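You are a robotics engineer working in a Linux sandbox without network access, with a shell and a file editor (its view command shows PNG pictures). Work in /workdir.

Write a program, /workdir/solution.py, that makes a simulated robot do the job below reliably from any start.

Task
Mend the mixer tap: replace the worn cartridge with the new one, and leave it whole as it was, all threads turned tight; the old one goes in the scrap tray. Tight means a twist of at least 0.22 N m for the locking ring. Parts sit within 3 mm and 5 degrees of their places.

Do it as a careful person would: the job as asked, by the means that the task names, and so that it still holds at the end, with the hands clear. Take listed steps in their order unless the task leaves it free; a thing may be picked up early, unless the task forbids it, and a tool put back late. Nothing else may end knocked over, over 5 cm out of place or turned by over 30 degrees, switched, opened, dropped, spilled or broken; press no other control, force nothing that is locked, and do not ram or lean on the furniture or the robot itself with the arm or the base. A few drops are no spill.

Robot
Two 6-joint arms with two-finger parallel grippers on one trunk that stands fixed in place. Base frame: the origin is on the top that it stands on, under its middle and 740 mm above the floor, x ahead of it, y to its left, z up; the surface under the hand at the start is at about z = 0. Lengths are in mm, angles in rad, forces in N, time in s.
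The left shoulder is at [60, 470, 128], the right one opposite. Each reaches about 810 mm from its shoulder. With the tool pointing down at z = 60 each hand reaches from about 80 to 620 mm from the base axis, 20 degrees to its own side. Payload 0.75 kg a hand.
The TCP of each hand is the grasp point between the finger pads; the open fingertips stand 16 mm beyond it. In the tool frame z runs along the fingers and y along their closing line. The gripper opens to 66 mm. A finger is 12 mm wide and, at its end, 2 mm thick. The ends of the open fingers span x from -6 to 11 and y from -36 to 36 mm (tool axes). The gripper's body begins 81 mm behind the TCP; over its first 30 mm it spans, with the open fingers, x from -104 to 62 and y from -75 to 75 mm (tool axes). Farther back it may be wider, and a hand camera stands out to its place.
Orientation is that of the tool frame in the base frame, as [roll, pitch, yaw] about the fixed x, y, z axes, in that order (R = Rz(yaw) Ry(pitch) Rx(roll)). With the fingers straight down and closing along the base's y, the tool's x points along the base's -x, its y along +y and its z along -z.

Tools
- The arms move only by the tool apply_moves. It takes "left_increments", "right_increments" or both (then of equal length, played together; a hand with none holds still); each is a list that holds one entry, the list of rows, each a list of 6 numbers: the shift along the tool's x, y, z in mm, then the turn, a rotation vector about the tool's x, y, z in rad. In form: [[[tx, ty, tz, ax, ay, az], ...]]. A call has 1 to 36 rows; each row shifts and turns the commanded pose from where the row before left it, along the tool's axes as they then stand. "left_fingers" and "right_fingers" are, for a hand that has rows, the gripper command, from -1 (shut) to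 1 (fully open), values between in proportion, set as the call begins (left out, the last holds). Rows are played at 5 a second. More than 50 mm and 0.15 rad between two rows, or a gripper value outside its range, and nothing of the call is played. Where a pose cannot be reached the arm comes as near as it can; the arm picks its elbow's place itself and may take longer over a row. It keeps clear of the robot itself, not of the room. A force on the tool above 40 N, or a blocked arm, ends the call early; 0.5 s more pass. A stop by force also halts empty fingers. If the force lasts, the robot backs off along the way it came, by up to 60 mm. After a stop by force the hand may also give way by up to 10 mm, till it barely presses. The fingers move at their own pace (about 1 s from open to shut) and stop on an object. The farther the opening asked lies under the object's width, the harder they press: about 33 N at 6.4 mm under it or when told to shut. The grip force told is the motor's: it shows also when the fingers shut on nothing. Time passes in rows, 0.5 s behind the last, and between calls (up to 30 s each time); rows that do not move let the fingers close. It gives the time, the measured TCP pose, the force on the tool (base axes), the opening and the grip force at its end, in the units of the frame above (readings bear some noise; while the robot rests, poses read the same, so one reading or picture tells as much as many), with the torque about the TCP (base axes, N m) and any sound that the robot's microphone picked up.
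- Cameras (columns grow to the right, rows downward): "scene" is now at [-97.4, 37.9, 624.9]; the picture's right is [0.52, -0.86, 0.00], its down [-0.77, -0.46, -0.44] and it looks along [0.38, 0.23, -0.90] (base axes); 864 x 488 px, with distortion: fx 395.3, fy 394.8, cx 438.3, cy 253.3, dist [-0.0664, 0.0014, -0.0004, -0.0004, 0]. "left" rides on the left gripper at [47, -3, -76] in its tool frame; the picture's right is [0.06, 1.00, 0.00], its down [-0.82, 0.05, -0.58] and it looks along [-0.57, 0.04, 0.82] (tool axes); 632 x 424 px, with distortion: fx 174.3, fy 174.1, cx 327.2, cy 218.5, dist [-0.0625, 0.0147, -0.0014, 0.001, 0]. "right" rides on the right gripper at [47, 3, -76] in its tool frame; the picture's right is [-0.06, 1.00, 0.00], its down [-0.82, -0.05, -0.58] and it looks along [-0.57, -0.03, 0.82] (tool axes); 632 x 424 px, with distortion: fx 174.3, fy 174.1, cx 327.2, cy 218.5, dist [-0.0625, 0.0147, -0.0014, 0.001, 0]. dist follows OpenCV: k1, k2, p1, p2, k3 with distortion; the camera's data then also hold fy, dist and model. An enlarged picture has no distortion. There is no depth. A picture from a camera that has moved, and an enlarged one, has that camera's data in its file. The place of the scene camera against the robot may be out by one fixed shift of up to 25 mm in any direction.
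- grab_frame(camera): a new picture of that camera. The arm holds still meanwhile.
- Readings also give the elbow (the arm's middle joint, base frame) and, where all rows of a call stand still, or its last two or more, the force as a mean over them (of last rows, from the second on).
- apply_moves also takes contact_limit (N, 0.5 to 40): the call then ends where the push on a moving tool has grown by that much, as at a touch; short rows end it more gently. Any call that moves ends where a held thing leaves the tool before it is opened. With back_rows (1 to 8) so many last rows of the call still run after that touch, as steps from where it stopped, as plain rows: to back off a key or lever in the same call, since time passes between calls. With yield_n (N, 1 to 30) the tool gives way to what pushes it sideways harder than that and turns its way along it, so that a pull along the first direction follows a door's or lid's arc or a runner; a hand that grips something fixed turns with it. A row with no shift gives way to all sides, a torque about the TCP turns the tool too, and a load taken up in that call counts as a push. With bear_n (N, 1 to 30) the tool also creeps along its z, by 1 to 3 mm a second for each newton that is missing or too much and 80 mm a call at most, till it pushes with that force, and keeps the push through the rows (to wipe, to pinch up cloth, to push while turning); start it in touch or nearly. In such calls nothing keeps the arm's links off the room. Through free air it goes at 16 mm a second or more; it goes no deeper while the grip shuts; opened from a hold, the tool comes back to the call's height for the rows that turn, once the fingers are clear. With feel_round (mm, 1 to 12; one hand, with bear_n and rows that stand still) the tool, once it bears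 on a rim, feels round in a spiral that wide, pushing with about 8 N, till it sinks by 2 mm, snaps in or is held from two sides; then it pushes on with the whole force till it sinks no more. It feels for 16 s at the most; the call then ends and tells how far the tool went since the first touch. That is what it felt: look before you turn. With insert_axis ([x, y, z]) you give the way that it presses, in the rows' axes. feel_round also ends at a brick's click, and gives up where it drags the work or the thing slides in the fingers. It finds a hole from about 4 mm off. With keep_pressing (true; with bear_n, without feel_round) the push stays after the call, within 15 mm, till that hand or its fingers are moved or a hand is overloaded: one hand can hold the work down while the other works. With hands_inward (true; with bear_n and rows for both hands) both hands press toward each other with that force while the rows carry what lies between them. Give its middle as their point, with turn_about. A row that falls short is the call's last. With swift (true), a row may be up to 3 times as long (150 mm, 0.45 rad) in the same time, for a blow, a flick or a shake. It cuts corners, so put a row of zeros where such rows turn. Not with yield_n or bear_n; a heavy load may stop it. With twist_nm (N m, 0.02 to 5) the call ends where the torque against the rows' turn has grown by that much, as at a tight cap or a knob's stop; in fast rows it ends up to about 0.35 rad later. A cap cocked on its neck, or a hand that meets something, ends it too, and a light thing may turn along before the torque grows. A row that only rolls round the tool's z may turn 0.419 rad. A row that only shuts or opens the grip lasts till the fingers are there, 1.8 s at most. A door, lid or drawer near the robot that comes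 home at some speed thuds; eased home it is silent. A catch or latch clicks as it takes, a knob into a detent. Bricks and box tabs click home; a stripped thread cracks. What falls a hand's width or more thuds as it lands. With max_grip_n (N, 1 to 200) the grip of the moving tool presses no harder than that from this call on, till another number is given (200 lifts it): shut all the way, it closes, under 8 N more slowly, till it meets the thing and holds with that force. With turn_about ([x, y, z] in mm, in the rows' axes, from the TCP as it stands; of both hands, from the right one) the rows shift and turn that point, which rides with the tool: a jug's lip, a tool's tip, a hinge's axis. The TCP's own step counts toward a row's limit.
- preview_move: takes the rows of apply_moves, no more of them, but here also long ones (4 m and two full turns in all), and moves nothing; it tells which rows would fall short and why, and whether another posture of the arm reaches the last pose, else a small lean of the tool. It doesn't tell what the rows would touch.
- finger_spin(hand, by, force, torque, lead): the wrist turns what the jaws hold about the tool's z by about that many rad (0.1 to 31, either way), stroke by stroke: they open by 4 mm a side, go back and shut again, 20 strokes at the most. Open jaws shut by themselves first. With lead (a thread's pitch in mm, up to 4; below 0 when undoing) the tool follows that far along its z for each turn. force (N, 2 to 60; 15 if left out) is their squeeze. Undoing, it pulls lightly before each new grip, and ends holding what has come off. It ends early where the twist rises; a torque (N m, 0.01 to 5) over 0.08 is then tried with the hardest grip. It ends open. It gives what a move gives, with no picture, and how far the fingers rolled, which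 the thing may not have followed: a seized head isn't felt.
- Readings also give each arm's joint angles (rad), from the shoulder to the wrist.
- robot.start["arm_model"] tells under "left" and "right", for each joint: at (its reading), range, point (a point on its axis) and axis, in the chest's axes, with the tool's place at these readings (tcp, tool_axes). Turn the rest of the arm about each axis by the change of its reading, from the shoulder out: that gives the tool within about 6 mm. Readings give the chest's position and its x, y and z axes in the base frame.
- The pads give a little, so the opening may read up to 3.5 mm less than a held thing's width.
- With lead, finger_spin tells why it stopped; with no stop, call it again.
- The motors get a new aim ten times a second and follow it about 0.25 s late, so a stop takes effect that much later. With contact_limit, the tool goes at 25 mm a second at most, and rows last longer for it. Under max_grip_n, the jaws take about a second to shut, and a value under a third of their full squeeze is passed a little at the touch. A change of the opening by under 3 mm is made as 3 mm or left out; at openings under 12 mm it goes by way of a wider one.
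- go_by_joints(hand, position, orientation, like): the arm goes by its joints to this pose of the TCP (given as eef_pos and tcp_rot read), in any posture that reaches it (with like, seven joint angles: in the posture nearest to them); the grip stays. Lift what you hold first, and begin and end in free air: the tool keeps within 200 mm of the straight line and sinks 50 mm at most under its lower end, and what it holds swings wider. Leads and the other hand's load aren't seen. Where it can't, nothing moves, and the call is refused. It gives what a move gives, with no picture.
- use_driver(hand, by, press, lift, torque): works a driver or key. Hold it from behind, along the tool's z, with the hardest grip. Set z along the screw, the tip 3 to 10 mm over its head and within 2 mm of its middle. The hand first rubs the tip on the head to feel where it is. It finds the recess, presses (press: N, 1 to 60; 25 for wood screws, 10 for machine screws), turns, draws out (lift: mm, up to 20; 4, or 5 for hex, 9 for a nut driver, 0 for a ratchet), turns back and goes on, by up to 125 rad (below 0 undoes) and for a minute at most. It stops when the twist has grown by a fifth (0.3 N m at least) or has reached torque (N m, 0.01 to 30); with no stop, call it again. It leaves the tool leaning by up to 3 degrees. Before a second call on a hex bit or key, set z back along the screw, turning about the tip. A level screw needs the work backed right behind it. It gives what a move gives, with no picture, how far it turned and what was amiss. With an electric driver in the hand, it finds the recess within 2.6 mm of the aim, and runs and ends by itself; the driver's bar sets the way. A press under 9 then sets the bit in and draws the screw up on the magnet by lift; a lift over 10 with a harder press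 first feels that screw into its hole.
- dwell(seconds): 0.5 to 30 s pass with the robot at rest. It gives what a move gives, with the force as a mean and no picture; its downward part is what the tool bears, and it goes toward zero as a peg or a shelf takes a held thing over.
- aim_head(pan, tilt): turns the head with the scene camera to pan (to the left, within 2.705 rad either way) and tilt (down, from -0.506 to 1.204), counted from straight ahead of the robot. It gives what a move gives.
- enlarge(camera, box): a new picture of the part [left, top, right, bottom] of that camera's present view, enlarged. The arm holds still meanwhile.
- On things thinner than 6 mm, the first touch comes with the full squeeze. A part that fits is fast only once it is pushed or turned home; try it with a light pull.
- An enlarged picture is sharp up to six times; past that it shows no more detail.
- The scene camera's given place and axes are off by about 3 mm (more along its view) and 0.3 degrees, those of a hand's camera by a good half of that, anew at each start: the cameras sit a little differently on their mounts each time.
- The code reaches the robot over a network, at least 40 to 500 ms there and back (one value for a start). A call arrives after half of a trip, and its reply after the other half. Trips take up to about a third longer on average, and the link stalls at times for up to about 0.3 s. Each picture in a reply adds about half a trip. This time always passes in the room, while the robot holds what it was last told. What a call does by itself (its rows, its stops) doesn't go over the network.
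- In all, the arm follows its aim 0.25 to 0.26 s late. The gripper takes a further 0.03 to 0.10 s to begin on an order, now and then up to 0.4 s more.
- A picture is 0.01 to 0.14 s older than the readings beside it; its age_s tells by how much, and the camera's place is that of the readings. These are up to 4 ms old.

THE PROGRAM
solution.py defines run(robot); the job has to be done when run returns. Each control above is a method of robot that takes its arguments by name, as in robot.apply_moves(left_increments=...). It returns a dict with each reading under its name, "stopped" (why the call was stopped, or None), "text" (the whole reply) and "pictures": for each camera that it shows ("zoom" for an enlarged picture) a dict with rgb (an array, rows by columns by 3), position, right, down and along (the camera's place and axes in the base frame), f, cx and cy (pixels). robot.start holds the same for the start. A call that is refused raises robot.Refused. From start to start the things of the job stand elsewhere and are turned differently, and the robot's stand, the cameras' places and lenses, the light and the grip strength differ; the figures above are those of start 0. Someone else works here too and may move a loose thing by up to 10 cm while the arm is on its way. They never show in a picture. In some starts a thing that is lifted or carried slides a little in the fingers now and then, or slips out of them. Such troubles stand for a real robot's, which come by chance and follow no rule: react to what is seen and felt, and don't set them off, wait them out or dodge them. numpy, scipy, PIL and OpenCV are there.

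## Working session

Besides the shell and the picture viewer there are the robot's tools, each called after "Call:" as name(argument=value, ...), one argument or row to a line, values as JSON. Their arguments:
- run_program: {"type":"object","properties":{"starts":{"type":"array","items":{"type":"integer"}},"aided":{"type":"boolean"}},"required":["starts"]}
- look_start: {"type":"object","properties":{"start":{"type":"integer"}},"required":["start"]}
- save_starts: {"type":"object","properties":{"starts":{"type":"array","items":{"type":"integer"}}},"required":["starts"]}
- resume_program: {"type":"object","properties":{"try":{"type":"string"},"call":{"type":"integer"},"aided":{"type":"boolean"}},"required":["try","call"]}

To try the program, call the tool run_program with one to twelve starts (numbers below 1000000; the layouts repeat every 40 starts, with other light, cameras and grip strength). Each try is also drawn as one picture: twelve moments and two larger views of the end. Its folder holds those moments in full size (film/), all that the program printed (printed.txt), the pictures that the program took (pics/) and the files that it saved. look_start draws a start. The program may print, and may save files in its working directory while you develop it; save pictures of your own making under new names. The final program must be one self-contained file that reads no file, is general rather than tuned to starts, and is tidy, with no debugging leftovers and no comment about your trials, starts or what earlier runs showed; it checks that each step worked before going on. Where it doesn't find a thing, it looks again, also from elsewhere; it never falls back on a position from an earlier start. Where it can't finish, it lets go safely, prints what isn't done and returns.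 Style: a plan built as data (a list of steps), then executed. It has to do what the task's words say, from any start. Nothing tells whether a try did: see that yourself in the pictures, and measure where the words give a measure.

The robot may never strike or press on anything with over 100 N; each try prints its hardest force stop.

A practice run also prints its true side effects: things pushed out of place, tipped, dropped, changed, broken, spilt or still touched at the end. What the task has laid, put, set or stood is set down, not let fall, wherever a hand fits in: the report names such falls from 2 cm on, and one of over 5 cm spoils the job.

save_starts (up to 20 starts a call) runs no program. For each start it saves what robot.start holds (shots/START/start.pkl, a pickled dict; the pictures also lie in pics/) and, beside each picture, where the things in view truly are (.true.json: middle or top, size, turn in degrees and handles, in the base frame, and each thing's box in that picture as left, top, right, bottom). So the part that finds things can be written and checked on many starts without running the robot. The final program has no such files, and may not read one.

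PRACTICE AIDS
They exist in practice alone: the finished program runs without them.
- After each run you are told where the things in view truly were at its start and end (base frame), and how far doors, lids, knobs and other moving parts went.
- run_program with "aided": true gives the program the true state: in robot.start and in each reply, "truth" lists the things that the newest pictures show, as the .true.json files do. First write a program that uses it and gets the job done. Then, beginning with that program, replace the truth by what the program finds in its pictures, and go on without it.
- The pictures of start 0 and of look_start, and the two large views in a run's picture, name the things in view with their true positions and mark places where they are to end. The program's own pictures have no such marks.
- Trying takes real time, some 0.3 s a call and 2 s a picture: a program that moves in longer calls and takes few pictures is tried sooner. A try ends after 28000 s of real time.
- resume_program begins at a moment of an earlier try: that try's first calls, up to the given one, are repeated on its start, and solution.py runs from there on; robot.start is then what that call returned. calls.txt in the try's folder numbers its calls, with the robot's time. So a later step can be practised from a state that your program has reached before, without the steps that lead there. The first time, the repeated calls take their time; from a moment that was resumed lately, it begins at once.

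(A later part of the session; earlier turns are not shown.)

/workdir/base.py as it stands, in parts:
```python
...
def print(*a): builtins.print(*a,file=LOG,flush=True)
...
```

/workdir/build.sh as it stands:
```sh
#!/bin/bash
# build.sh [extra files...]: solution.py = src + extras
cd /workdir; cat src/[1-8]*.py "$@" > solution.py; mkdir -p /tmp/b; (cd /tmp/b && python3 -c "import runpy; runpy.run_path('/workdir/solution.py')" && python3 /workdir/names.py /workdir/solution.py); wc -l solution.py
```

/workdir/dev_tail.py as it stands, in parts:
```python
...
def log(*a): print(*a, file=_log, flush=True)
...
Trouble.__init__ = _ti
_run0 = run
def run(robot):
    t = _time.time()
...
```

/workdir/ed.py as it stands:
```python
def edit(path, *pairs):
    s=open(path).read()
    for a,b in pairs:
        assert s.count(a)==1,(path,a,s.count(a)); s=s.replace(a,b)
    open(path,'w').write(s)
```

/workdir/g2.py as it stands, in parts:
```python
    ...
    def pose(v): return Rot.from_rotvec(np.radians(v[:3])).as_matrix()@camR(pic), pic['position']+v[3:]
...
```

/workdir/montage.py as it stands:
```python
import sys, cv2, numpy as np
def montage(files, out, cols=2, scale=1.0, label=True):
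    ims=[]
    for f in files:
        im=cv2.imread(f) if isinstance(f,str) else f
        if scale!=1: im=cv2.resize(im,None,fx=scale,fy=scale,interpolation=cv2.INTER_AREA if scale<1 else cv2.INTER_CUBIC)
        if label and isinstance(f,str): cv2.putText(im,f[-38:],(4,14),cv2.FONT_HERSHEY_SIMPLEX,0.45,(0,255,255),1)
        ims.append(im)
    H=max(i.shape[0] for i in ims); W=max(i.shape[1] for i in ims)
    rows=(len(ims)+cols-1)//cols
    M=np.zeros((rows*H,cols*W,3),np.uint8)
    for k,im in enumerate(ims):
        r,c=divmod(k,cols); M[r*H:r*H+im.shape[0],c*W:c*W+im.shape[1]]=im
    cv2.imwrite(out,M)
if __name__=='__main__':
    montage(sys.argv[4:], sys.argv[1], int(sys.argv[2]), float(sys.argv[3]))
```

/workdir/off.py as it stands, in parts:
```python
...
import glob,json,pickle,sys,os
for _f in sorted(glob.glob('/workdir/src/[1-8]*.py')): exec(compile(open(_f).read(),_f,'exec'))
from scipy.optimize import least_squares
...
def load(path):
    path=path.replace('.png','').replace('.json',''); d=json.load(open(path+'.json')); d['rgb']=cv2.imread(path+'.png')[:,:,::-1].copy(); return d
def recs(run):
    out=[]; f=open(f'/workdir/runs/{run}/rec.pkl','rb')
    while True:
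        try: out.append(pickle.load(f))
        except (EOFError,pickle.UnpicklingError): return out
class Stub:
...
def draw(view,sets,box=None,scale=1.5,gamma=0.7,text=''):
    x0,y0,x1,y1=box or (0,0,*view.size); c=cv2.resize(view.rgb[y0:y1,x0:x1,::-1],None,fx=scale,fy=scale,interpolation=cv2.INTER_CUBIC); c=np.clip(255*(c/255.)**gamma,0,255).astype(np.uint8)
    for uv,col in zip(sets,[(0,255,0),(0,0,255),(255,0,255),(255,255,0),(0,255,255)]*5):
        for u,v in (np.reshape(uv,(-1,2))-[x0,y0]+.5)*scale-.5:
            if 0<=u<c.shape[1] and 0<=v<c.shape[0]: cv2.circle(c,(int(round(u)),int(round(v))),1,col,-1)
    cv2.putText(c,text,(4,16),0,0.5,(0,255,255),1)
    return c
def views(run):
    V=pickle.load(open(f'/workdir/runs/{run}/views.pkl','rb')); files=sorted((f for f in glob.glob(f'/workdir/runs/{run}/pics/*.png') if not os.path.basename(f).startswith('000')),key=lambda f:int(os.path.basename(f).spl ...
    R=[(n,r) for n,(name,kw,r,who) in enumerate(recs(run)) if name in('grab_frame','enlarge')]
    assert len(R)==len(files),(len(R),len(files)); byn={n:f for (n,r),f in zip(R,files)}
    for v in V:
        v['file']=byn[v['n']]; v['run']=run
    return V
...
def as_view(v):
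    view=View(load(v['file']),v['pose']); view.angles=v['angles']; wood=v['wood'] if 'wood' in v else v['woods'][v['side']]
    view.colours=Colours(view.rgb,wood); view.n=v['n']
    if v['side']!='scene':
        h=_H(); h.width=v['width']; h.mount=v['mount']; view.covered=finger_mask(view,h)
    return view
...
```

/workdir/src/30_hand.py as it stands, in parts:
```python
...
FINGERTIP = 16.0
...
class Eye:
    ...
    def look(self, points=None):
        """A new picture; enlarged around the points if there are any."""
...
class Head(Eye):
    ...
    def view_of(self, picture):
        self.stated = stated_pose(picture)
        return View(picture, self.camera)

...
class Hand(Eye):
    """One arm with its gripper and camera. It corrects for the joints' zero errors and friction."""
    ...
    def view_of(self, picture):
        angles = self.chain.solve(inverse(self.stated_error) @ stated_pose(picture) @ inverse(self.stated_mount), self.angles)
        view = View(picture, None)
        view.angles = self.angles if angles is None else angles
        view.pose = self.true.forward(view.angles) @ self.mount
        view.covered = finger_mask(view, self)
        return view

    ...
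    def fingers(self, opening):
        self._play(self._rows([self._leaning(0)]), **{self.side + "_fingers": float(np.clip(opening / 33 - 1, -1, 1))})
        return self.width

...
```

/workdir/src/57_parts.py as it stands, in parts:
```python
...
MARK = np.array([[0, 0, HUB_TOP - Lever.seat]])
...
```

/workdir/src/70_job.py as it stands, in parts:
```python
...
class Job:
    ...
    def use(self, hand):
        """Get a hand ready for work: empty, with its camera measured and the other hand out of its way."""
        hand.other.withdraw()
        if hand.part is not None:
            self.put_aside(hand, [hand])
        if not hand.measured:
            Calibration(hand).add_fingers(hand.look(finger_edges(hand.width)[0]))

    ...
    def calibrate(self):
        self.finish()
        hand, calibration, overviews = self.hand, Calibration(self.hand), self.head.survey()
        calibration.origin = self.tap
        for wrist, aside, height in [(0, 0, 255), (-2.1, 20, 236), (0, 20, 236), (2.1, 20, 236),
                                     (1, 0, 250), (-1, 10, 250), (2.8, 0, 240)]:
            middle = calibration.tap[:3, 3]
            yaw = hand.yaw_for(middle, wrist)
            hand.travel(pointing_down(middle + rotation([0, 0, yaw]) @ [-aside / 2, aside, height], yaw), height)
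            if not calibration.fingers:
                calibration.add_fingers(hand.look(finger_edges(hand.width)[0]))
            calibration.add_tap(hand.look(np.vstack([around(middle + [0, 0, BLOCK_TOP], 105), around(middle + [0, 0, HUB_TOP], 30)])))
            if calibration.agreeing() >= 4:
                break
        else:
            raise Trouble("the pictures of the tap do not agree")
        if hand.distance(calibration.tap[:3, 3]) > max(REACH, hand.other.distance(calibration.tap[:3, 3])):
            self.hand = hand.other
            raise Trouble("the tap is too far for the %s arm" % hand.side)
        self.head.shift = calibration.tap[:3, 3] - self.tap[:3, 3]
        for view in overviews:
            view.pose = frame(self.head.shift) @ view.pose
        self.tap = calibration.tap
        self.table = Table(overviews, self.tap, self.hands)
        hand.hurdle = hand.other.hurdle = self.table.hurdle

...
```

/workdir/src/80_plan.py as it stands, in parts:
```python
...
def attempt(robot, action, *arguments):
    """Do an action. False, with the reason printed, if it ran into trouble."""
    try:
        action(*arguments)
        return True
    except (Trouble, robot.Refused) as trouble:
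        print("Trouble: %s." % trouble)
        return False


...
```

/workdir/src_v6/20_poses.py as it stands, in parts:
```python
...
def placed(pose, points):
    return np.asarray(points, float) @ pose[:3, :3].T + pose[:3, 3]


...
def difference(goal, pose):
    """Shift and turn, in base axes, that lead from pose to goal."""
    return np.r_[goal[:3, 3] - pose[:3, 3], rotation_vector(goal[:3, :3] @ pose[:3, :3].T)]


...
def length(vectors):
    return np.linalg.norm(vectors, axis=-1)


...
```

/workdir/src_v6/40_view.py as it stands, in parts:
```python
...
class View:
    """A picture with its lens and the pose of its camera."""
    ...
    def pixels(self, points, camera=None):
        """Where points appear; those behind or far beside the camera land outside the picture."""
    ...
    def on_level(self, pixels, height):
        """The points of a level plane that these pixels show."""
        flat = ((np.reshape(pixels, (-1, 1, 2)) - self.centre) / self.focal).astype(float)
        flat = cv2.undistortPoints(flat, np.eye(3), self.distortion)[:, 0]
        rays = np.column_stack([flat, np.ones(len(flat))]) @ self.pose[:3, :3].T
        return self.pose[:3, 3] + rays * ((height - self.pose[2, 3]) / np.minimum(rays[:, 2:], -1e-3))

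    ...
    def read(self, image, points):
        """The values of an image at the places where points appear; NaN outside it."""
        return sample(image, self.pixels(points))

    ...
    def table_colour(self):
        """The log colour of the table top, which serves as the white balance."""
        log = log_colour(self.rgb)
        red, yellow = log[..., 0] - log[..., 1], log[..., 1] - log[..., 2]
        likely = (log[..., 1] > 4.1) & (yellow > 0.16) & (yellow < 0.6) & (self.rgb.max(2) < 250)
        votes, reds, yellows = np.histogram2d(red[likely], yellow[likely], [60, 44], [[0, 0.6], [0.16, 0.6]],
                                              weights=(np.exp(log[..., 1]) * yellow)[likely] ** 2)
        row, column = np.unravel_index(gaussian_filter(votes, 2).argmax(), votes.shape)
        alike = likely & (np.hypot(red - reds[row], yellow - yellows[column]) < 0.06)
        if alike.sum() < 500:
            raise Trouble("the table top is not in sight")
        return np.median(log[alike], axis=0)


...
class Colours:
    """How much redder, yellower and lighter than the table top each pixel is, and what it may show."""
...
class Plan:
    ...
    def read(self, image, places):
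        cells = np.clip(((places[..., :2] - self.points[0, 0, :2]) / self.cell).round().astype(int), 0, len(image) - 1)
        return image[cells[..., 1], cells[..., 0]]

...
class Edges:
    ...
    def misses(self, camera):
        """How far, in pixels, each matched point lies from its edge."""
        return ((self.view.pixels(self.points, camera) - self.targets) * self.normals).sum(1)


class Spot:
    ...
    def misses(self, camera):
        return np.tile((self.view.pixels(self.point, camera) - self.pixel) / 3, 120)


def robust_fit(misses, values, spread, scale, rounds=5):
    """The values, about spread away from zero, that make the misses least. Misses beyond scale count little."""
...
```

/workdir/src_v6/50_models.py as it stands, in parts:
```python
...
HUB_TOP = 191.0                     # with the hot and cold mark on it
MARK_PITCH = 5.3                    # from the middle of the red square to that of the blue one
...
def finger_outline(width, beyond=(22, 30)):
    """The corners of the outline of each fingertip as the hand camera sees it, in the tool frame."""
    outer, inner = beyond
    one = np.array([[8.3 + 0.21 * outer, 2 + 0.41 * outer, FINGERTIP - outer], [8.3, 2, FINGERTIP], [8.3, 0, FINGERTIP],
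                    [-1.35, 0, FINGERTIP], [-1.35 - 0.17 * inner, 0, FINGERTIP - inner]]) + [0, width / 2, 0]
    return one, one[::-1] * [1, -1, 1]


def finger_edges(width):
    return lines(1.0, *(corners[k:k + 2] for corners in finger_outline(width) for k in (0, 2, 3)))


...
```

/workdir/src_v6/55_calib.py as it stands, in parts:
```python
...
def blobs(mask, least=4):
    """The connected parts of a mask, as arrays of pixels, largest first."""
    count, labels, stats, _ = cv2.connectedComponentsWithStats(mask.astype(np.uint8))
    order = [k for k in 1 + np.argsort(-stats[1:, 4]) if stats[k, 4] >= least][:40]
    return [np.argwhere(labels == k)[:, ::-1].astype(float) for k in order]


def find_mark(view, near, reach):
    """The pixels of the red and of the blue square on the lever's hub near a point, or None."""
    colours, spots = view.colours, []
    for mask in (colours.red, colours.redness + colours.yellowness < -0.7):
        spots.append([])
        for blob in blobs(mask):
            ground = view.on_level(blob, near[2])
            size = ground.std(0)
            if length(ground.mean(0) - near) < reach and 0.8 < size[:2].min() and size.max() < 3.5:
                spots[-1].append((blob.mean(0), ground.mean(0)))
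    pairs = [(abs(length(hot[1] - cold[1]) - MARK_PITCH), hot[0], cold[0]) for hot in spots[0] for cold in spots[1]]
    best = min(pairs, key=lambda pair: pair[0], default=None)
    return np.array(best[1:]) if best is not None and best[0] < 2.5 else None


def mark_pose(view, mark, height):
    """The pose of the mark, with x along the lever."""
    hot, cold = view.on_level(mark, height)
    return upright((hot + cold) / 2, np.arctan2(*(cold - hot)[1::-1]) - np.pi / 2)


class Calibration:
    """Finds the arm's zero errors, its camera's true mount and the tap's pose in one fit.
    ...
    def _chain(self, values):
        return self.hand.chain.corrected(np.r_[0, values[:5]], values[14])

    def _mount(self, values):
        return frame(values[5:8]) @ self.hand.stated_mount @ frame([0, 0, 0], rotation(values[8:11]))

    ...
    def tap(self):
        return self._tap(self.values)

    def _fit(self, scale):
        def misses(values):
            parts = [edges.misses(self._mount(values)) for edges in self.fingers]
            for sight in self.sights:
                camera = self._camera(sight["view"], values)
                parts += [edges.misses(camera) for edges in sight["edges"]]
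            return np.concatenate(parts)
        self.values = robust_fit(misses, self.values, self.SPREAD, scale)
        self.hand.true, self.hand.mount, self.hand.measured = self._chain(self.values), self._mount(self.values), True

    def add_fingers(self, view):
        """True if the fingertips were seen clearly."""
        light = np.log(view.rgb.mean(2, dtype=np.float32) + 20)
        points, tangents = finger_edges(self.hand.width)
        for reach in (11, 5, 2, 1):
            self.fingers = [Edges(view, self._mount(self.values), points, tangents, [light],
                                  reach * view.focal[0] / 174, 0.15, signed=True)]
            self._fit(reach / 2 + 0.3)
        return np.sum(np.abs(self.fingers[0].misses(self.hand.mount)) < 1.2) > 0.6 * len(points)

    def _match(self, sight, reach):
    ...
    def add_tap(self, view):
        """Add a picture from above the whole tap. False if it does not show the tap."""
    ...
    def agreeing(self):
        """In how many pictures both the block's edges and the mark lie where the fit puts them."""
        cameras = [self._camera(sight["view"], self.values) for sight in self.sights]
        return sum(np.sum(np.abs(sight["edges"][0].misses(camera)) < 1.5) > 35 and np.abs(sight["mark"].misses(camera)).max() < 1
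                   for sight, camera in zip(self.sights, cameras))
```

```bash
cd /workdir; cp -r src src_v7; cat > /tmp/e.py <<'EOF'
import sys; sys.path.insert(0,'/workdir')
from ed import edit
edit('src/40_view.py',("[likely] ** 2)","[likely] ** 4)"),
 ('"""The log colour of the table top, which serves as the white balance."""','"""The log colour of the table top, which serves as the white balance. Wood is yellower than paper and stone."""'))
edit('src/50_models.py',("""    one = np.array([[8.3 + 0.21 * outer, 2 + 0.41 * outer, FINGERTIP - outer], [8.3, 2, FINGERTIP], [8.3, 0, FINGERTIP],
                    [-1.35, 0, FINGERTIP], [-1.35 - 0.17 * inner, 0, FINGERTIP - inner]]) + [0, width / 2, 0]""",
"""    one = np.array([[7.4 + 0.21 * outer, 2 + 0.41 * outer, FINGERTIP - outer], [7.4, 2, FINGERTIP], [7.4, 0, FINGERTIP],
                    [-2.25, 0, FINGERTIP], [-2.25 - 0.17 * inner, 0, FINGERTIP - inner]]) + [0, width / 2, 0]"""))
edit('src/55_calib.py',("""        self.values = robust_fit(misses, self.values, self.SPREAD, scale)
        self.hand.true, self.hand.mount, self.hand.measured = self._chain(self.values), self._mount(self.values), True

    def add_fingers(self, view):
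        \"\"\"True if the fingertips were seen clearly.\"\"\"
        light = np.log(view.rgb.mean(2, dtype=np.float32) + 20)
""","""        self._adopt(robust_fit(misses, self.values, self.SPREAD, scale))

    def _adopt(self, values):
        self.values = values
        self.hand.true, self.hand.mount, self.hand.measured = self._chain(values), self._mount(values), True

    def add_fingers(self, view):
        \"\"\"Add a picture of the fingertips, if it shows them clearly.\"\"\"
        light, before = np.log(view.rgb.mean(2, dtype=np.float32) + 20), self.values
"""),
("""        return np.sum(np.abs(self.fingers[0].misses(self.hand.mount)) < 1.2) > 0.6 * len(points)
""","""        if np.sum(np.abs(self.fingers[0].misses(self.hand.mount)) < 1.2) < 0.7 * len(points):
            self.fingers = []
            self._adopt(before)
"""))
edit('src/70_job.py',("Calibration(hand).add_fingers(hand.look(finger_edges(hand.width)[0]))","Calibration(hand).add_fingers(hand.look())"),
("calibration.add_fingers(hand.look(finger_edges(hand.width)[0]))","calibration.add_fingers(hand.look())"))
EOF
python3 /tmp/e.py; cat > t2.py <<'EOF'
from off import *
import off
for d in sorted(glob.glob('runs/028_*')+glob.glob('runs/03[1-4]_*')):
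    run=os.path.basename(d); V=[v for v in views(run) if v['side']!='scene']
    if not V: continue
    R=recs(run); start=dict(R[0][2])
    for c in start['pictures']: start['pictures'][c]['rgb']=np.zeros((424,632,3),np.uint8)
    side=V[0]['side']; C=[v for v in V if v['who'].startswith('calibrate') and v['side']==side]
    wide=load(C[0]['file']); wood=View(wide,None).table_colour(); out=[]
    for use in (0,1):
        hand=Hand(Stub(start),side); hand.width=C[0]['width']; cal=Calibration(hand); cal.origin=C[0]['tap']
        def mk(v):
            hand.angles=v['angles']; view=hand.view_of(load(v['file'])); view.colours=Colours(view.rgb,wood); return view
        n=0
        if use: cal.add_fingers(mk(C[0])); n=cal.fingers and np.sum(np.abs(cal.fingers[0].misses(hand.mount))<1.2)
        oks=[cal.add_tap(mk(v)) for v in C[2:6]]
        n2=cal.fingers and np.sum(np.abs(cal.fingers[0].misses(hand.mount))<1.2)
        out.append('%s %s ok%d ag%d mount %s lift %.1f tap %s'%(n,n2,sum(oks),cal.agreeing(),cal.values[5:8],cal.values[14],cal.tap[:2,3].round(1)))
    print(run,side[0],' | '.join(out))
EOF
timeout 570 python3 t2.py
```

```text
028_start174 l 0 [] ok4 ag4 mount [-3.22 -0.02  0.4 ] lift 1.5 tap [ 67.6 178.9] | 113 113 ok4 ag4 mount [-3.19 -0.15  0.58] lift 1.7 tap [ 67.6 178.9]
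028_start175 l 0 [] ok4 ag4 mount [-4.38  0.1   1.21] lift 0.6 tap [ 80.2 179.8] | 108 107 ok4 ag4 mount [-4.37 -0.03  1.25] lift 0.6 tap [ 80.1 179.9]
028_start176 l 0 [] ok3 ag3 mount [-1.    1.14  0.72] lift 4.5 tap [167.8 -37.6] | 119 119 ok3 ag3 mount [-0.64  1.01  1.22] lift 5.3 tap [167.7 -37.6]
028_start177 l 0 [] ok4 ag4 mount [-1.07  1.1   1.44] lift -1.5 tap [172.8 -32.7] | 119 119 ok4 ag4 mount [-1.08  1.09  1.88] lift -1.4 tap [172.7 -32.6]
028_start179 l 0 [] ok4 ag4 mount [ 0.7   0.15 -0.72] lift 1.0 tap [182.5 -27.8] | 119 119 ok4 ag4 mount [ 0.34  0.33 -1.28] lift -0.6 tap [182.4 -27.3]
028_start98 l 0 [] ok3 ag3 mount [-0.9  -0.07 -0.43] lift 1.6 tap [317.5  18.5] | 117 117 ok3 ag3 mount [-1.23  0.06  0.4 ] lift 1.2 tap [317.4  18.9]
028_start99 l 0 [] ok4 ag4 mount [-0.67  0.69 -1.5 ] lift -2.5 tap [182.2 -26.6] | 119 119 ok4 ag4 mount [-0.75  0.83  0.16] lift -1.6 tap [182.1 -26.2]
031_start121 l 0 [] ok4 ag4 mount [-0.1   2.02 -0.92] lift 3.4 tap [139.  134.2] | 103 103 ok4 ag4 mount [-0.06  2.01 -3.09] lift 2.1 tap [139.  133.8]
031_start122 l 0 [] ok4 ag3 mount [-1.32  0.3  -0.85] lift 1.0 tap [325.5  15.5] | 119 119 ok4 ag3 mount [-1.08  0.31  1.44] lift 2.7 tap [325.4  15.6]
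031_start132 l 0 [] ok3 ag3 mount [ 0.2   1.52 -1.12] lift 2.1 tap [ 72.8 181.2] | 114 114 ok3 ag3 mount [ 0.32  1.53 -3.04] lift 0.7 tap [ 72.9 180.9]
031_start178 l 0 [] ok3 ag3 mount [-2.51  1.25 -0.91] lift 1.7 tap [317.3  18. ] | 119 119 ok3 ag3 mount [-2.48  1.35 -1.05] lift 1.8 tap [317.4  18. ]
031_start56 l 0 [] ok4 ag4 mount [-1.91  0.66  2.16] lift 1.3 tap [168.  -35.5] | 119 119 ok4 ag4 mount [-1.58  0.56  2.17] lift 1.9 tap [167.9 -35.7]
031_start82 l 0 [] ok4 ag4 mount [ 1.19  1.8  -0.59] lift 0.4 tap [324.8  16.1] | 119 119 ok4 ag4 mount [1.43 1.69 0.15] lift 0.9 tap [324.6  16.2]
031_start95 l 0 [] ok3 ag3 mount [0.41 2.88 1.37] lift 0.5 tap [ 80.2 179.8] | 108 108 ok3 ag3 mount [0.35 2.86 1.72] lift 0.6 tap [ 80.2 179.8]
031_start96 l 0 [] ok3 ag3 mount [-0.57  2.05  1.05] lift 1.2 tap [167.4 -37. ] | 119 119 ok3 ag3 mount [-0.31  2.1   2.03] lift 2.7 tap [167.4 -37.2]
032_start133 l 0 [] ok4 ag4 mount [-3.08 -0.44 -0.43] lift -0.7 tap [187.2 -23.3] | 119 119 ok4 ag4 mount [-3.08 -0.35 -0.85] lift -0.7 tap [187.3 -23.5]
032_start134 l 0 [] ok4 ag4 mount [-1.13  0.56 -1.49] lift 2.8 tap [ 67.4 177.8] | 119 119 ok4 ag4 mount [-1.54  0.61 -0.94] lift 2.2 tap [ 67.4 178.6]
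032_start135 l 0 [] ok4 ag4 mount [-1.42  0.04  1.56] lift 1.3 tap [ 80.2 179.3] | 103 102 ok4 ag4 mount [-1.41  0.04  1.13] lift 0.9 tap [ 80.2 179.3]
032_start136 l 0 [] ok3 ag3 mount [-2.19 -0.38  1.39] lift 1.4 tap [167.6 -35.6] | 119 119 ok3 ag3 mount [-2.3  -0.46  0.63] lift 0.6 tap [167.7 -35.7]
032_start137 l 0 [] ok3 ag3 mount [-4.07 -1.01  1.78] lift 0.2 tap [172.7 -33.1] | 119 119 ok3 ag3 mount [-4.06 -1.01  1.63] lift 0.2 tap [172.7 -33.2]
032_start138 l 0 [] ok3 ag3 mount [-3.36  0.25  0.46] lift -0.6 tap [317.2  18.3] | 119 119 ok3 ag3 mount [-3.65  0.32  2.01] lift -0.3 tap [317.1  18.8]
033_start122 l 0 [] ok4 ag3 mount [-1.39  0.55 -0.26] lift 0.2 tap [325.   15.9] | 119 119 ok4 ag3 mount [-1.05  0.47  1.54] lift 1.9 tap [324.9  15.9]
033_start138 l 0 [] ok3 ag3 mount [-3.34  0.31  0.59] lift -0.6 tap [317.2  18.4] | 119 119 ok3 ag3 mount [-3.63  0.37  1.97] lift -0.3 tap [317.1  18.8]
033_start139 l 0 [] ok3 ag3 mount [-2.79  1.95 -0.03] lift -5.0 tap [181.8 -26.7] | 119 119 ok3 ag3 mount [-2.86  2.04  4.05] lift -2.7 tap [181.7 -25.8]
033_start178 l 0 [] ok3 ag3 mount [-2.23  1.32 -1.61] lift -0.6 tap [316.7  19.3] | 119 119 ok3 ag3 mount [-2.3   1.39 -1.18] lift -0.4 tap [316.7  19.4]
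033_start200 l 0 [] ok3 ag3 mount [ 0.4  -0.3  -0.34] lift 0.4 tap [326.6  20.7] | 119 119 ok3 ag3 mount [ 0.2  -0.17 -1.06] lift -0.3 tap [326.8  20.8]
033_start56 l 0 [] ok4 ag4 mount [-0.94 -0.14  1.11] lift 2.6 tap [167.3 -36.5] | 119 119 ok4 ag4 mount [-1.34  0.1   1.19] lift 2.6 tap [167.4 -36.6]
033_start95 l 0 [] ok4 ag4 mount [0.39 3.09 1.62] lift 1.7 tap [ 80.2 178.7] | 107 107 ok4 ag4 mount [0.35 3.03 1.66] lift 1.7 tap [ 80.2 178.9]
033_start96 l 0 [] ok3 ag3 mount [-0.42  2.    1.6 ] lift 1.3 tap [167.2 -36.6] | 119 119 ok3 ag3 mount [-0.31  2.11  2.  ] lift 2.0 tap [167.2 -36.7]
034_start20 l 0 [] ok4 ag4 mount [ 0.97 -0.25 -2.48] lift 0.9 tap [ 78.4 182.7] | 110 110 ok4 ag4 mount [ 0.89 -0.32 -2.33] lift 0.9 tap [ 78.4 182.9]
034_start21 l 0 [] ok3 ag3 mount [-2.27  1.2   0.09] lift 0.0 tap [169.3 -28.6] | 119 119 ok3 ag3 mount [-2.39  1.29  2.61] lift 1.6 tap [169.4 -28.1]
034_start22 l 0 [] ok3 ag3 mount [-2.11  1.73  0.37] lift -0.3 tap [316.2  19.3] | 119 119 ok3 ag3 mount [-2.13  1.65  1.32] lift 0.2 tap [316.1  19.4]
034_start23 l 0 [] ok3 ag3 mount [-1.91 -0.4   0.21] lift -1.7 tap [169.6 -28.3] | 117 117 ok3 ag3 mount [-2.28 -0.26  2.21] lift -1.2 tap [169.7 -27.6]
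034_start24 l 0 [] ok3 ag3 mount [-1.75  0.63 -1.83] lift -3.3 tap [226.6  28.6] | 118 118 ok3 ag3 mount [-2.    0.69 -1.12] lift -3.4 tap [226.6  28.9]
034_start25 l 0 [] ok4 ag4 mount [-2.89  1.39 -0.26] lift 0.0 tap [ 73.9 179.9] | 107 107 ok4 ag4 mount [-3.11  1.35  1.85] lift 1.4 tap [ 73.9 180.3]
034_start26 l 0 [] ok4 ag4 mount [-1.2  -0.75 -0.62] lift 1.6 tap [ 78.4 179.7] | 107 107 ok4 ag4 mount [-1.2  -0.79 -0.94] lift 1.1 tap [ 78.4 179.9]
034_start27 l 0 [] ok3 ag3 mount [-2.37 -0.54  0.48] lift -0.7 tap [316.5  19.7] | 119 119 ok3 ag3 mount [-2.61 -0.44  1.73] lift -0.5 tap [316.4  20.1]
```

```bash
cd /workdir; cat > t2.py <<'EOF'
from off import *
ims=[]
for d in sorted(glob.glob('runs/02[78]_*')+glob.glob('runs/03[1-4]_*')):
    run=os.path.basename(d); V=[v for v in views(run) if v['side']!='scene']
    if not V: continue
    R=recs(run); start=dict(R[0][2])
    for c in start['pictures']: start['pictures'][c]['rgb']=np.zeros((424,632,3),np.uint8)
    side=V[0]['side']; C=[v for v in V if v['who'].startswith('calibrate') and v['side']==side]
    wide=load(C[0]['file']); wood=View(wide,None).table_colour(); out=[]
    hand=Hand(Stub(start),side); hand.width=C[0]['width']; cal=Calibration(hand); cal.origin=C[0]['tap']
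    def mk(v):
        hand.angles=v['angles']; view=hand.view_of(load(v['file'])); view.colours=Colours(view.rgb,wood); return view
    cal.add_fingers(mk(C[0])); oks=[]
    for v in C[2:9]:
        view=mk(v); oks.append(int(cal.add_tap(view)))
        if not oks[-1] and len(ims)<20:
            c=view.pixels(placed(cal.tap,[0,0,HUB_TOP])).astype(int); lo=np.clip(c-60,0,view.size-120); ims.append(draw(view,[],(*lo,*(lo+120)),2,1.0,run[1:]))
    print(run,oks,cal.agreeing())
while len(ims)%5: ims.append(ims[0]*0)
cv2.imwrite('v/marks.png',np.vstack([np.hstack(ims[k:k+5]) for k in range(0,len(ims),5)]))
EOF
timeout 570 python3 t2.py
```

```text
027_start166 [1, 1, 1, 1] 4
027_start167 [1, 1, 1, 1] 4
027_start168 [1, 1, 1, 1] 4
027_start169 [1, 1, 1, 1] 4
027_start170 [1, 0, 1, 1, 1] 4
027_start171 [1, 1, 1, 1] 4
027_start172 [1, 1, 1, 1] 4
027_start173 [1, 0, 1, 1, 1] 4
028_start174 [1, 1, 1, 1] 4
028_start175 [1, 1, 1, 1] 4
028_start176 [1, 0, 1, 1] 3
028_start177 [1, 1, 1, 1] 4
028_start179 [1, 1, 1, 1] 4
028_start98 [1, 0, 1, 1, 1] 4
028_start99 [1, 1, 1, 1] 4
031_start121 [1, 1, 1, 1] 4
031_start122 [1, 1, 1, 1, 1] 4
031_start132 [1, 1, 1, 0, 1] 4
031_start178 [1, 0, 1, 1, 1] 4
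031_start56 [1, 1, 1, 1] 4
031_start82 [1, 1, 1, 1] 4
031_start95 [1, 1, 1, 0, 1] 4
031_start96 [1, 0, 1, 1, 1] 4
032_start133 [1, 1, 1, 1] 4
032_start134 [1, 1, 1, 1] 4
032_start135 [1, 1, 1, 1] 4
032_start136 [1, 0, 1, 1, 1] 4
032_start137 [1, 0, 1, 1, 1] 4
032_start138 [1, 0, 1, 1, 1] 4
033_start122 [1, 1, 1, 1, 1] 4
033_start138 [1, 0, 1, 1, 1] 4
033_start139 [1, 0, 1, 1, 1] 4
033_start178 [1, 0, 1, 1, 1] 4
033_start200 [1, 0, 1, 1, 1] 4
033_start56 [1, 1, 1, 1] 4
033_start95 [1, 1, 1, 1] 4
033_start96 [1, 0, 1, 1, 1] 4
034_start20 [1, 1, 1, 1] 4
034_start21 [1, 0, 1, 1, 1, 1, 1] 6
034_start22 [1, 0, 1, 1, 1] 4
034_start23 [1, 0, 1, 1, 1] 4
034_start24 [1, 0, 1, 1, 1] 4
034_start25 [1, 1, 1, 1] 4
034_start26 [1, 1, 1, 1] 4
034_start27 [1, 0, 1, 1, 1] 4
```

View /workdir/v/marks.png

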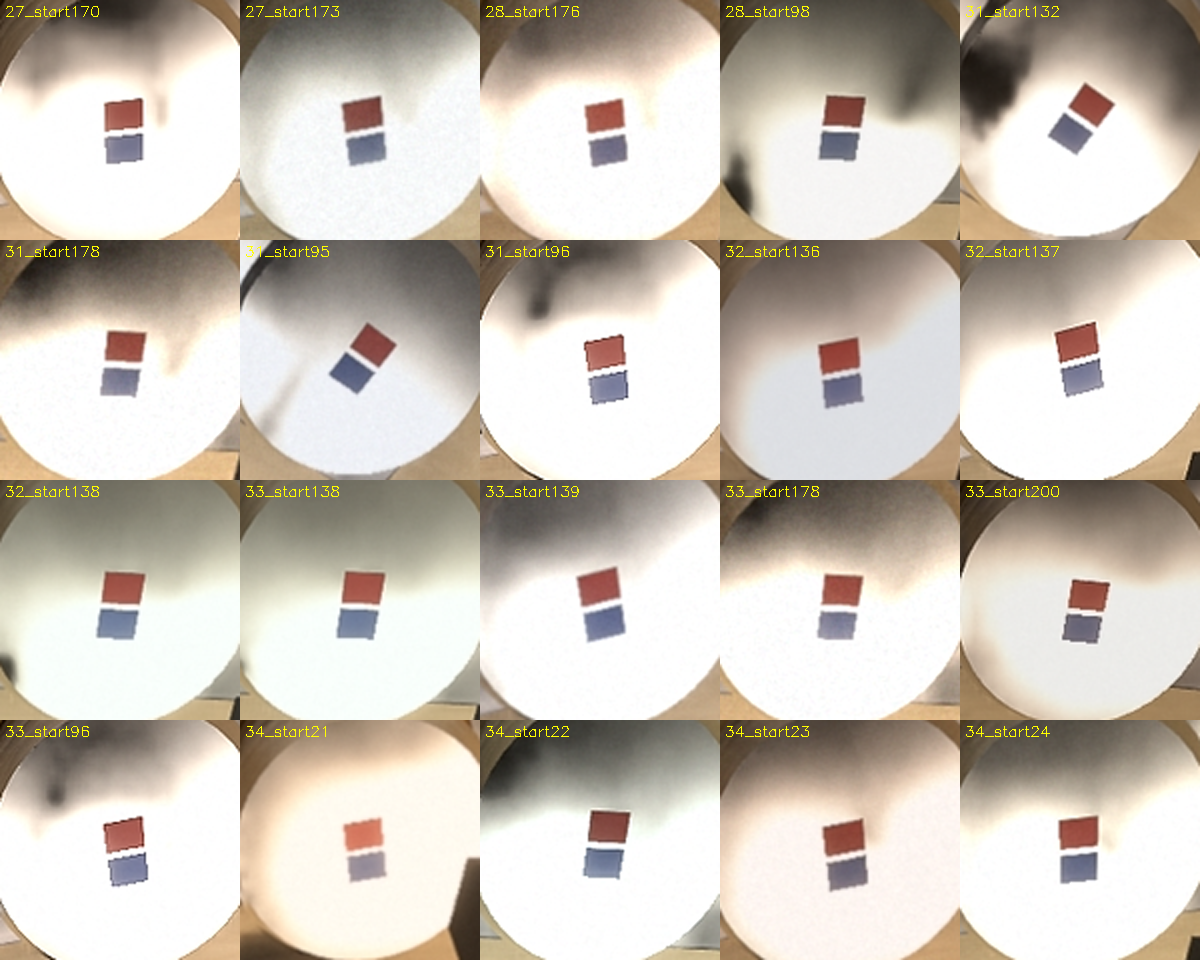

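```bash
cd /workdir; cat > t3.py <<'EOF'
from off import *
for run,k in (('027_start170',3),('027_start173',3),('031_start132',5),('032_start138',3),('034_start21',3),('034_start23',3),('034_start22',3)):
    V=[v for v in views(run) if v['side']!='scene']; C=[v for v in V if v['who'].startswith('calibrate')]
    wood=View(load(C[0]['file']),None).table_colour(); v=C[k]; v['wood']=wood; view=as_view(v); c=view.colours
    near=placed(V[-1]['tap'],[0,0,HUB_TOP]); print(run,'wood',wood[0]-wood[2], find_mark(view,near,55) is not None)
    for name,mask in (('red',c.red),('blue',c.redness+c.yellowness<-0.7)):
        for blob in blobs(mask):
            g=view.on_level(blob,near[2])
            if length(g.mean(0)-near)<30: 
                b=blob.astype(int); print('  ',name,len(blob),(g.mean(0)-near)[:2],g.std(0)[:2],np.median((c.redness+c.yellowness)[b[:,1],b[:,0]]).round(2))
EOF
python3 t3.py
```

```text
027_start170 wood 0.52080107 False
   red 106 [ 3.62 -0.62] [0.77 1.08] 0.21
   blue 27 [-1.74 -0.69] [0.44 0.53] -0.71
027_start173 wood 0.35692215 False
   red 149 [3.17 0.68] [0.87 1.27] 0.27
031_start132 wood 0.4853015 False
   red 170 [-2.86 -0.16] [0.99 1.39] 0.33
032_start138 wood 0.41668558 False
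   red 211 [6.71 0.41] [1.03 1.49] 0.34
   blue 101 [1.65 0.57] [0.68 1.17] -0.73
034_start21 wood 0.67234755 False
034_start23 wood 0.5806918 False
   red 169 [ 3.45 -2.11] [0.9  1.34] 0.27
034_start22 wood 0.38293934 False
   red 187 [5.73 0.01] [1.   1.36] 0.28
   blue 25 [ 1.17 -0.21] [0.31 0.64] -0.71
```

```bash
cd /workdir; cat > t3.py <<'EOF'
from off import *
def find_mark2(view, near, reach, only=None):
    colours = view.colours
    tint = colours.redness + colours.yellowness
    size = 2 * int(5 * view.focal[0] / length(near - view.pose[:3, 3])) + 3
    in_glare = colours.light < cv2.dilate(colours.light, np.ones((size, size))) - 0.35
    for k,masks in enumerate(((colours.red, tint < -0.7), (in_glare & (colours.redness > 0.15) & (colours.yellowness < 0.1), in_glare & (tint < -0.47)))):
        if only is not None and k!=only: continue
        spots=[]
        for mask in masks:
            spots.append([])
            for blob in blobs(mask):
                ground = view.on_level(blob, near[2])
                size = ground.std(0)
                if length(ground.mean(0) - near) < reach and 0.8 < size[:2].min() and size.max() < 3.5:
                    spots[-1].append((blob.mean(0), ground.mean(0)))
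        pairs = [(abs(length(hot[1] - cold[1]) - MARK_PITCH), hot[0], cold[0]) for hot in spots[0] for cold in spots[1]]
        best = min(pairs, key=lambda pair: pair[0], default=None)
        if best is not None and best[0] < 2.5: return np.array(best[1:])
if __name__=='__main__':
  tot=np.zeros(4,int); ims=[]; D=[]
  for d in sorted(glob.glob('runs/027_*')+glob.glob('runs/03[2-4]_*')):
    run=os.path.basename(d); V=views(run)
    if not any(v['side']!='scene' for v in V) or run=='034_start21': continue
    byn={v['n']:v for v in V}; cases=[(v,placed(V[-1]['tap'],[0,0,HUB_TOP])) for v in [v for v in V if v['who'].startswith('calibrate') and v['side']!='scene'][2:]]
    for m in pickle.load(open(d+'/matches.pkl','rb')):
        if m['part']=='lever' and m['kind'] in('standing','in_fingers'):
            p=m['pose'] if m['pose'] is not None else m['args'][0] if m['kind']=='standing' else m['args'][0]@m['args'][1]
            cases.append((byn[m['n']],placed(p,MARK)[0]))
    for v,near in cases:
        view=as_view(v); a,b=find_mark2(view,near,40,0),find_mark2(view,near,40,1); tot[(a is not None)*2+(b is not None)]+=1
        if a is not None and b is not None:
            e=difference(mark_pose(view,a,near[2]),mark_pose(view,b,near[2])); D.append([length(e[:2]),np.degrees(e[5])])
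        if a is None and len(ims)<48:
            c=view.pixels(near).astype(int) if b is None else b.mean(0).astype(int); lo=np.clip(c-50,0,view.size-100); ims.append(draw(view,[] if b is None else [b],(*lo,*(lo+100)),1.6,1.0,'%s %d %s'%(run[1:3]+run[9:],v['n'],v['who'][-8:])))
  print('neither, glare only, plain only, both',tot); D=np.abs(D); print(np.percentile(D,[50,90,99,100],axis=0).T)
  while len(ims)%8: ims.append(ims[0]*0)
  cv2.imwrite('v/marks.png',np.vstack([np.hstack(ims[k:k+8]) for k in range(0,len(ims),8)]))
EOF
timeout 570 python3 t3.py
```

```text
neither, glare only, plain only, both [ 50  17  49 258]
[[ 0.05  0.3   1.28  1.62]
 [ 0.52  2.66 21.01 36.03]]
```

View /workdir/v/marks.png

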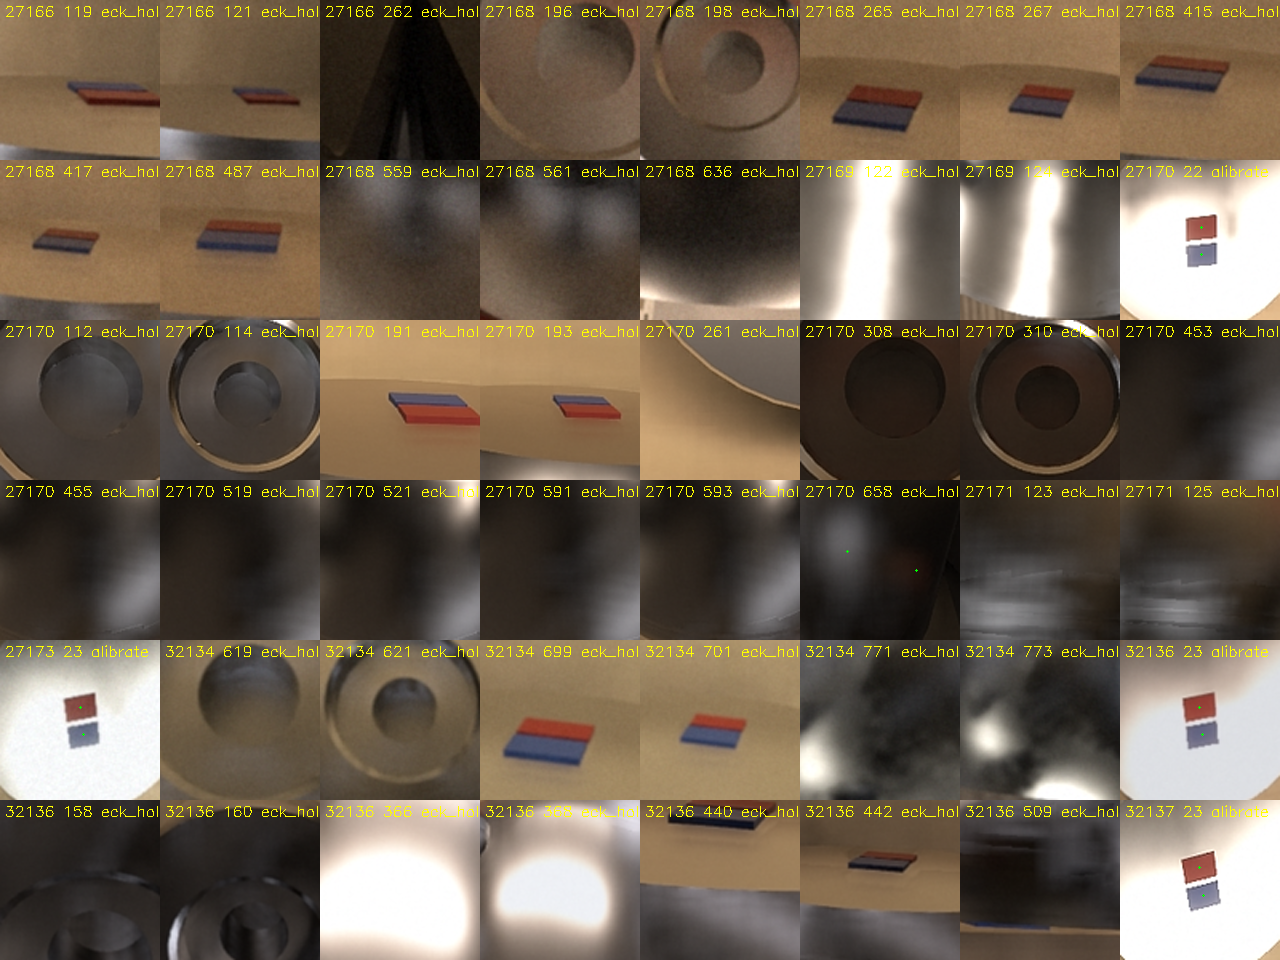

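```bash
cd /workdir; cat > /tmp/e.py <<'EOF'
import sys; sys.path.insert(0,'/workdir')
from ed import edit
s=open('src/55_calib.py').read()
a=s.index('def find_mark'); b=s.index('def mark_pose')
new='''def find_mark(view, near, reach):
    """The pixels of the red and of the blue square on the lever's hub near a point, or None."""
    def squares(mask):
        for blob in blobs(mask):
            ground = view.on_level(blob, near[2])
            size = ground.std(0)
            if length(ground.mean(0) - near) < reach and 0.8 < size[:2].min() and size.max() < 3.5:
                yield blob.mean(0), ground.mean(0)

    colours, window = view.colours, 2 * int(5 * view.focal[0] / length(near - view.pose[:3, 3])) + 3
    tint, glare = colours.redness + colours.yellowness, cv2.dilate(colours.light, np.ones((window, window)))
    pale = (glare > 0.1) & (colours.light < glare - 0.35) & (colours.yellowness < 0.1)      # glare washes the colours out
    for red, blue in ((colours.red, tint < -0.7), (pale & (colours.redness > 0.15), pale & (tint < -0.47))):
        pairs = [(abs(length(hot[1] - cold[1]) - MARK_PITCH), hot[0], cold[0]) for hot, cold in product(squares(red), squares(blue))]
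        best = min(pairs, key=lambda pair: pair[0], default=None)
        if best is not None and best[0] < 2.5:
            return np.array(best[1:])
    return None


'''
open('src/55_calib.py','w').write(s[:a]+new+s[b:])
EOF
python3 /tmp/e.py; timeout 570 python3 t2.py | awk '{print $2,$3,$4,$5,$6,$7,$8,$9}' | sort | uniq -c
```

```text
      1 [1, 1, 1, 1, 1, 1, 1] 7
      2 [1, 1, 1, 1, 1] 4  
     19 [1, 1, 1, 1, 1] 5  
     23 [1, 1, 1, 1] 4   Traceback (most recent call last):
  File "/workdir/t2.py", line 20, in <module>
    cv2.imwrite('v/marks.png',np.vstack([np.hstack(ims[k:k+5]) for k in range(0,len(ims),5)]))
                              ~~~~~~~~~^^^^^^^^^^^^^^^^^^^^^^^^^^^^^^^^^^^^^^^^^^^^^^^^^^^^^^
    return _nx.concatenate(arrs, 0, dtype=dtype, casting=casting)
           ~~~~~~~~~~~~~~~^^^^^^^^^^^^^^^^^^^^^^^^^^^^^^^^^^^^^^^
ValueError: need at least one array to concatenate
```

```bash
cd /workdir; cat > /tmp/e.py <<'EOF'
import sys; sys.path.insert(0,'/workdir')
from ed import edit
edit('src/80_plan.py',("except (Trouble, robot.Refused) as trouble:","except (Trouble, robot.Refused, ValueError) as trouble:"))
edit('dev_tail.py',("_run0 = run\n","""_at0 = attempt
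def attempt(robot, action, *a):
    def _traced(*a):
        try: action(*a)
        except ValueError: log(_tb.format_exc()); print('VALUEERROR', _tb.format_exc()[-500:]); raise
    return _at0(robot, _traced, *a)
_af0 = Calibration.add_fingers
def _af(c, view): _af0(c, view); log('FINGERS', c.hand.side, c.fingers and np.sum(np.abs(c.fingers[0].misses(c.hand.mount)) < 1.2), c.values[5:8])
Calibration.add_fingers = _af
_run0 = run
"""))
EOF
python3 /tmp/e.py; ./build.sh dev_tail.py dev_fall.py
```

```text
2314 solution.py
```

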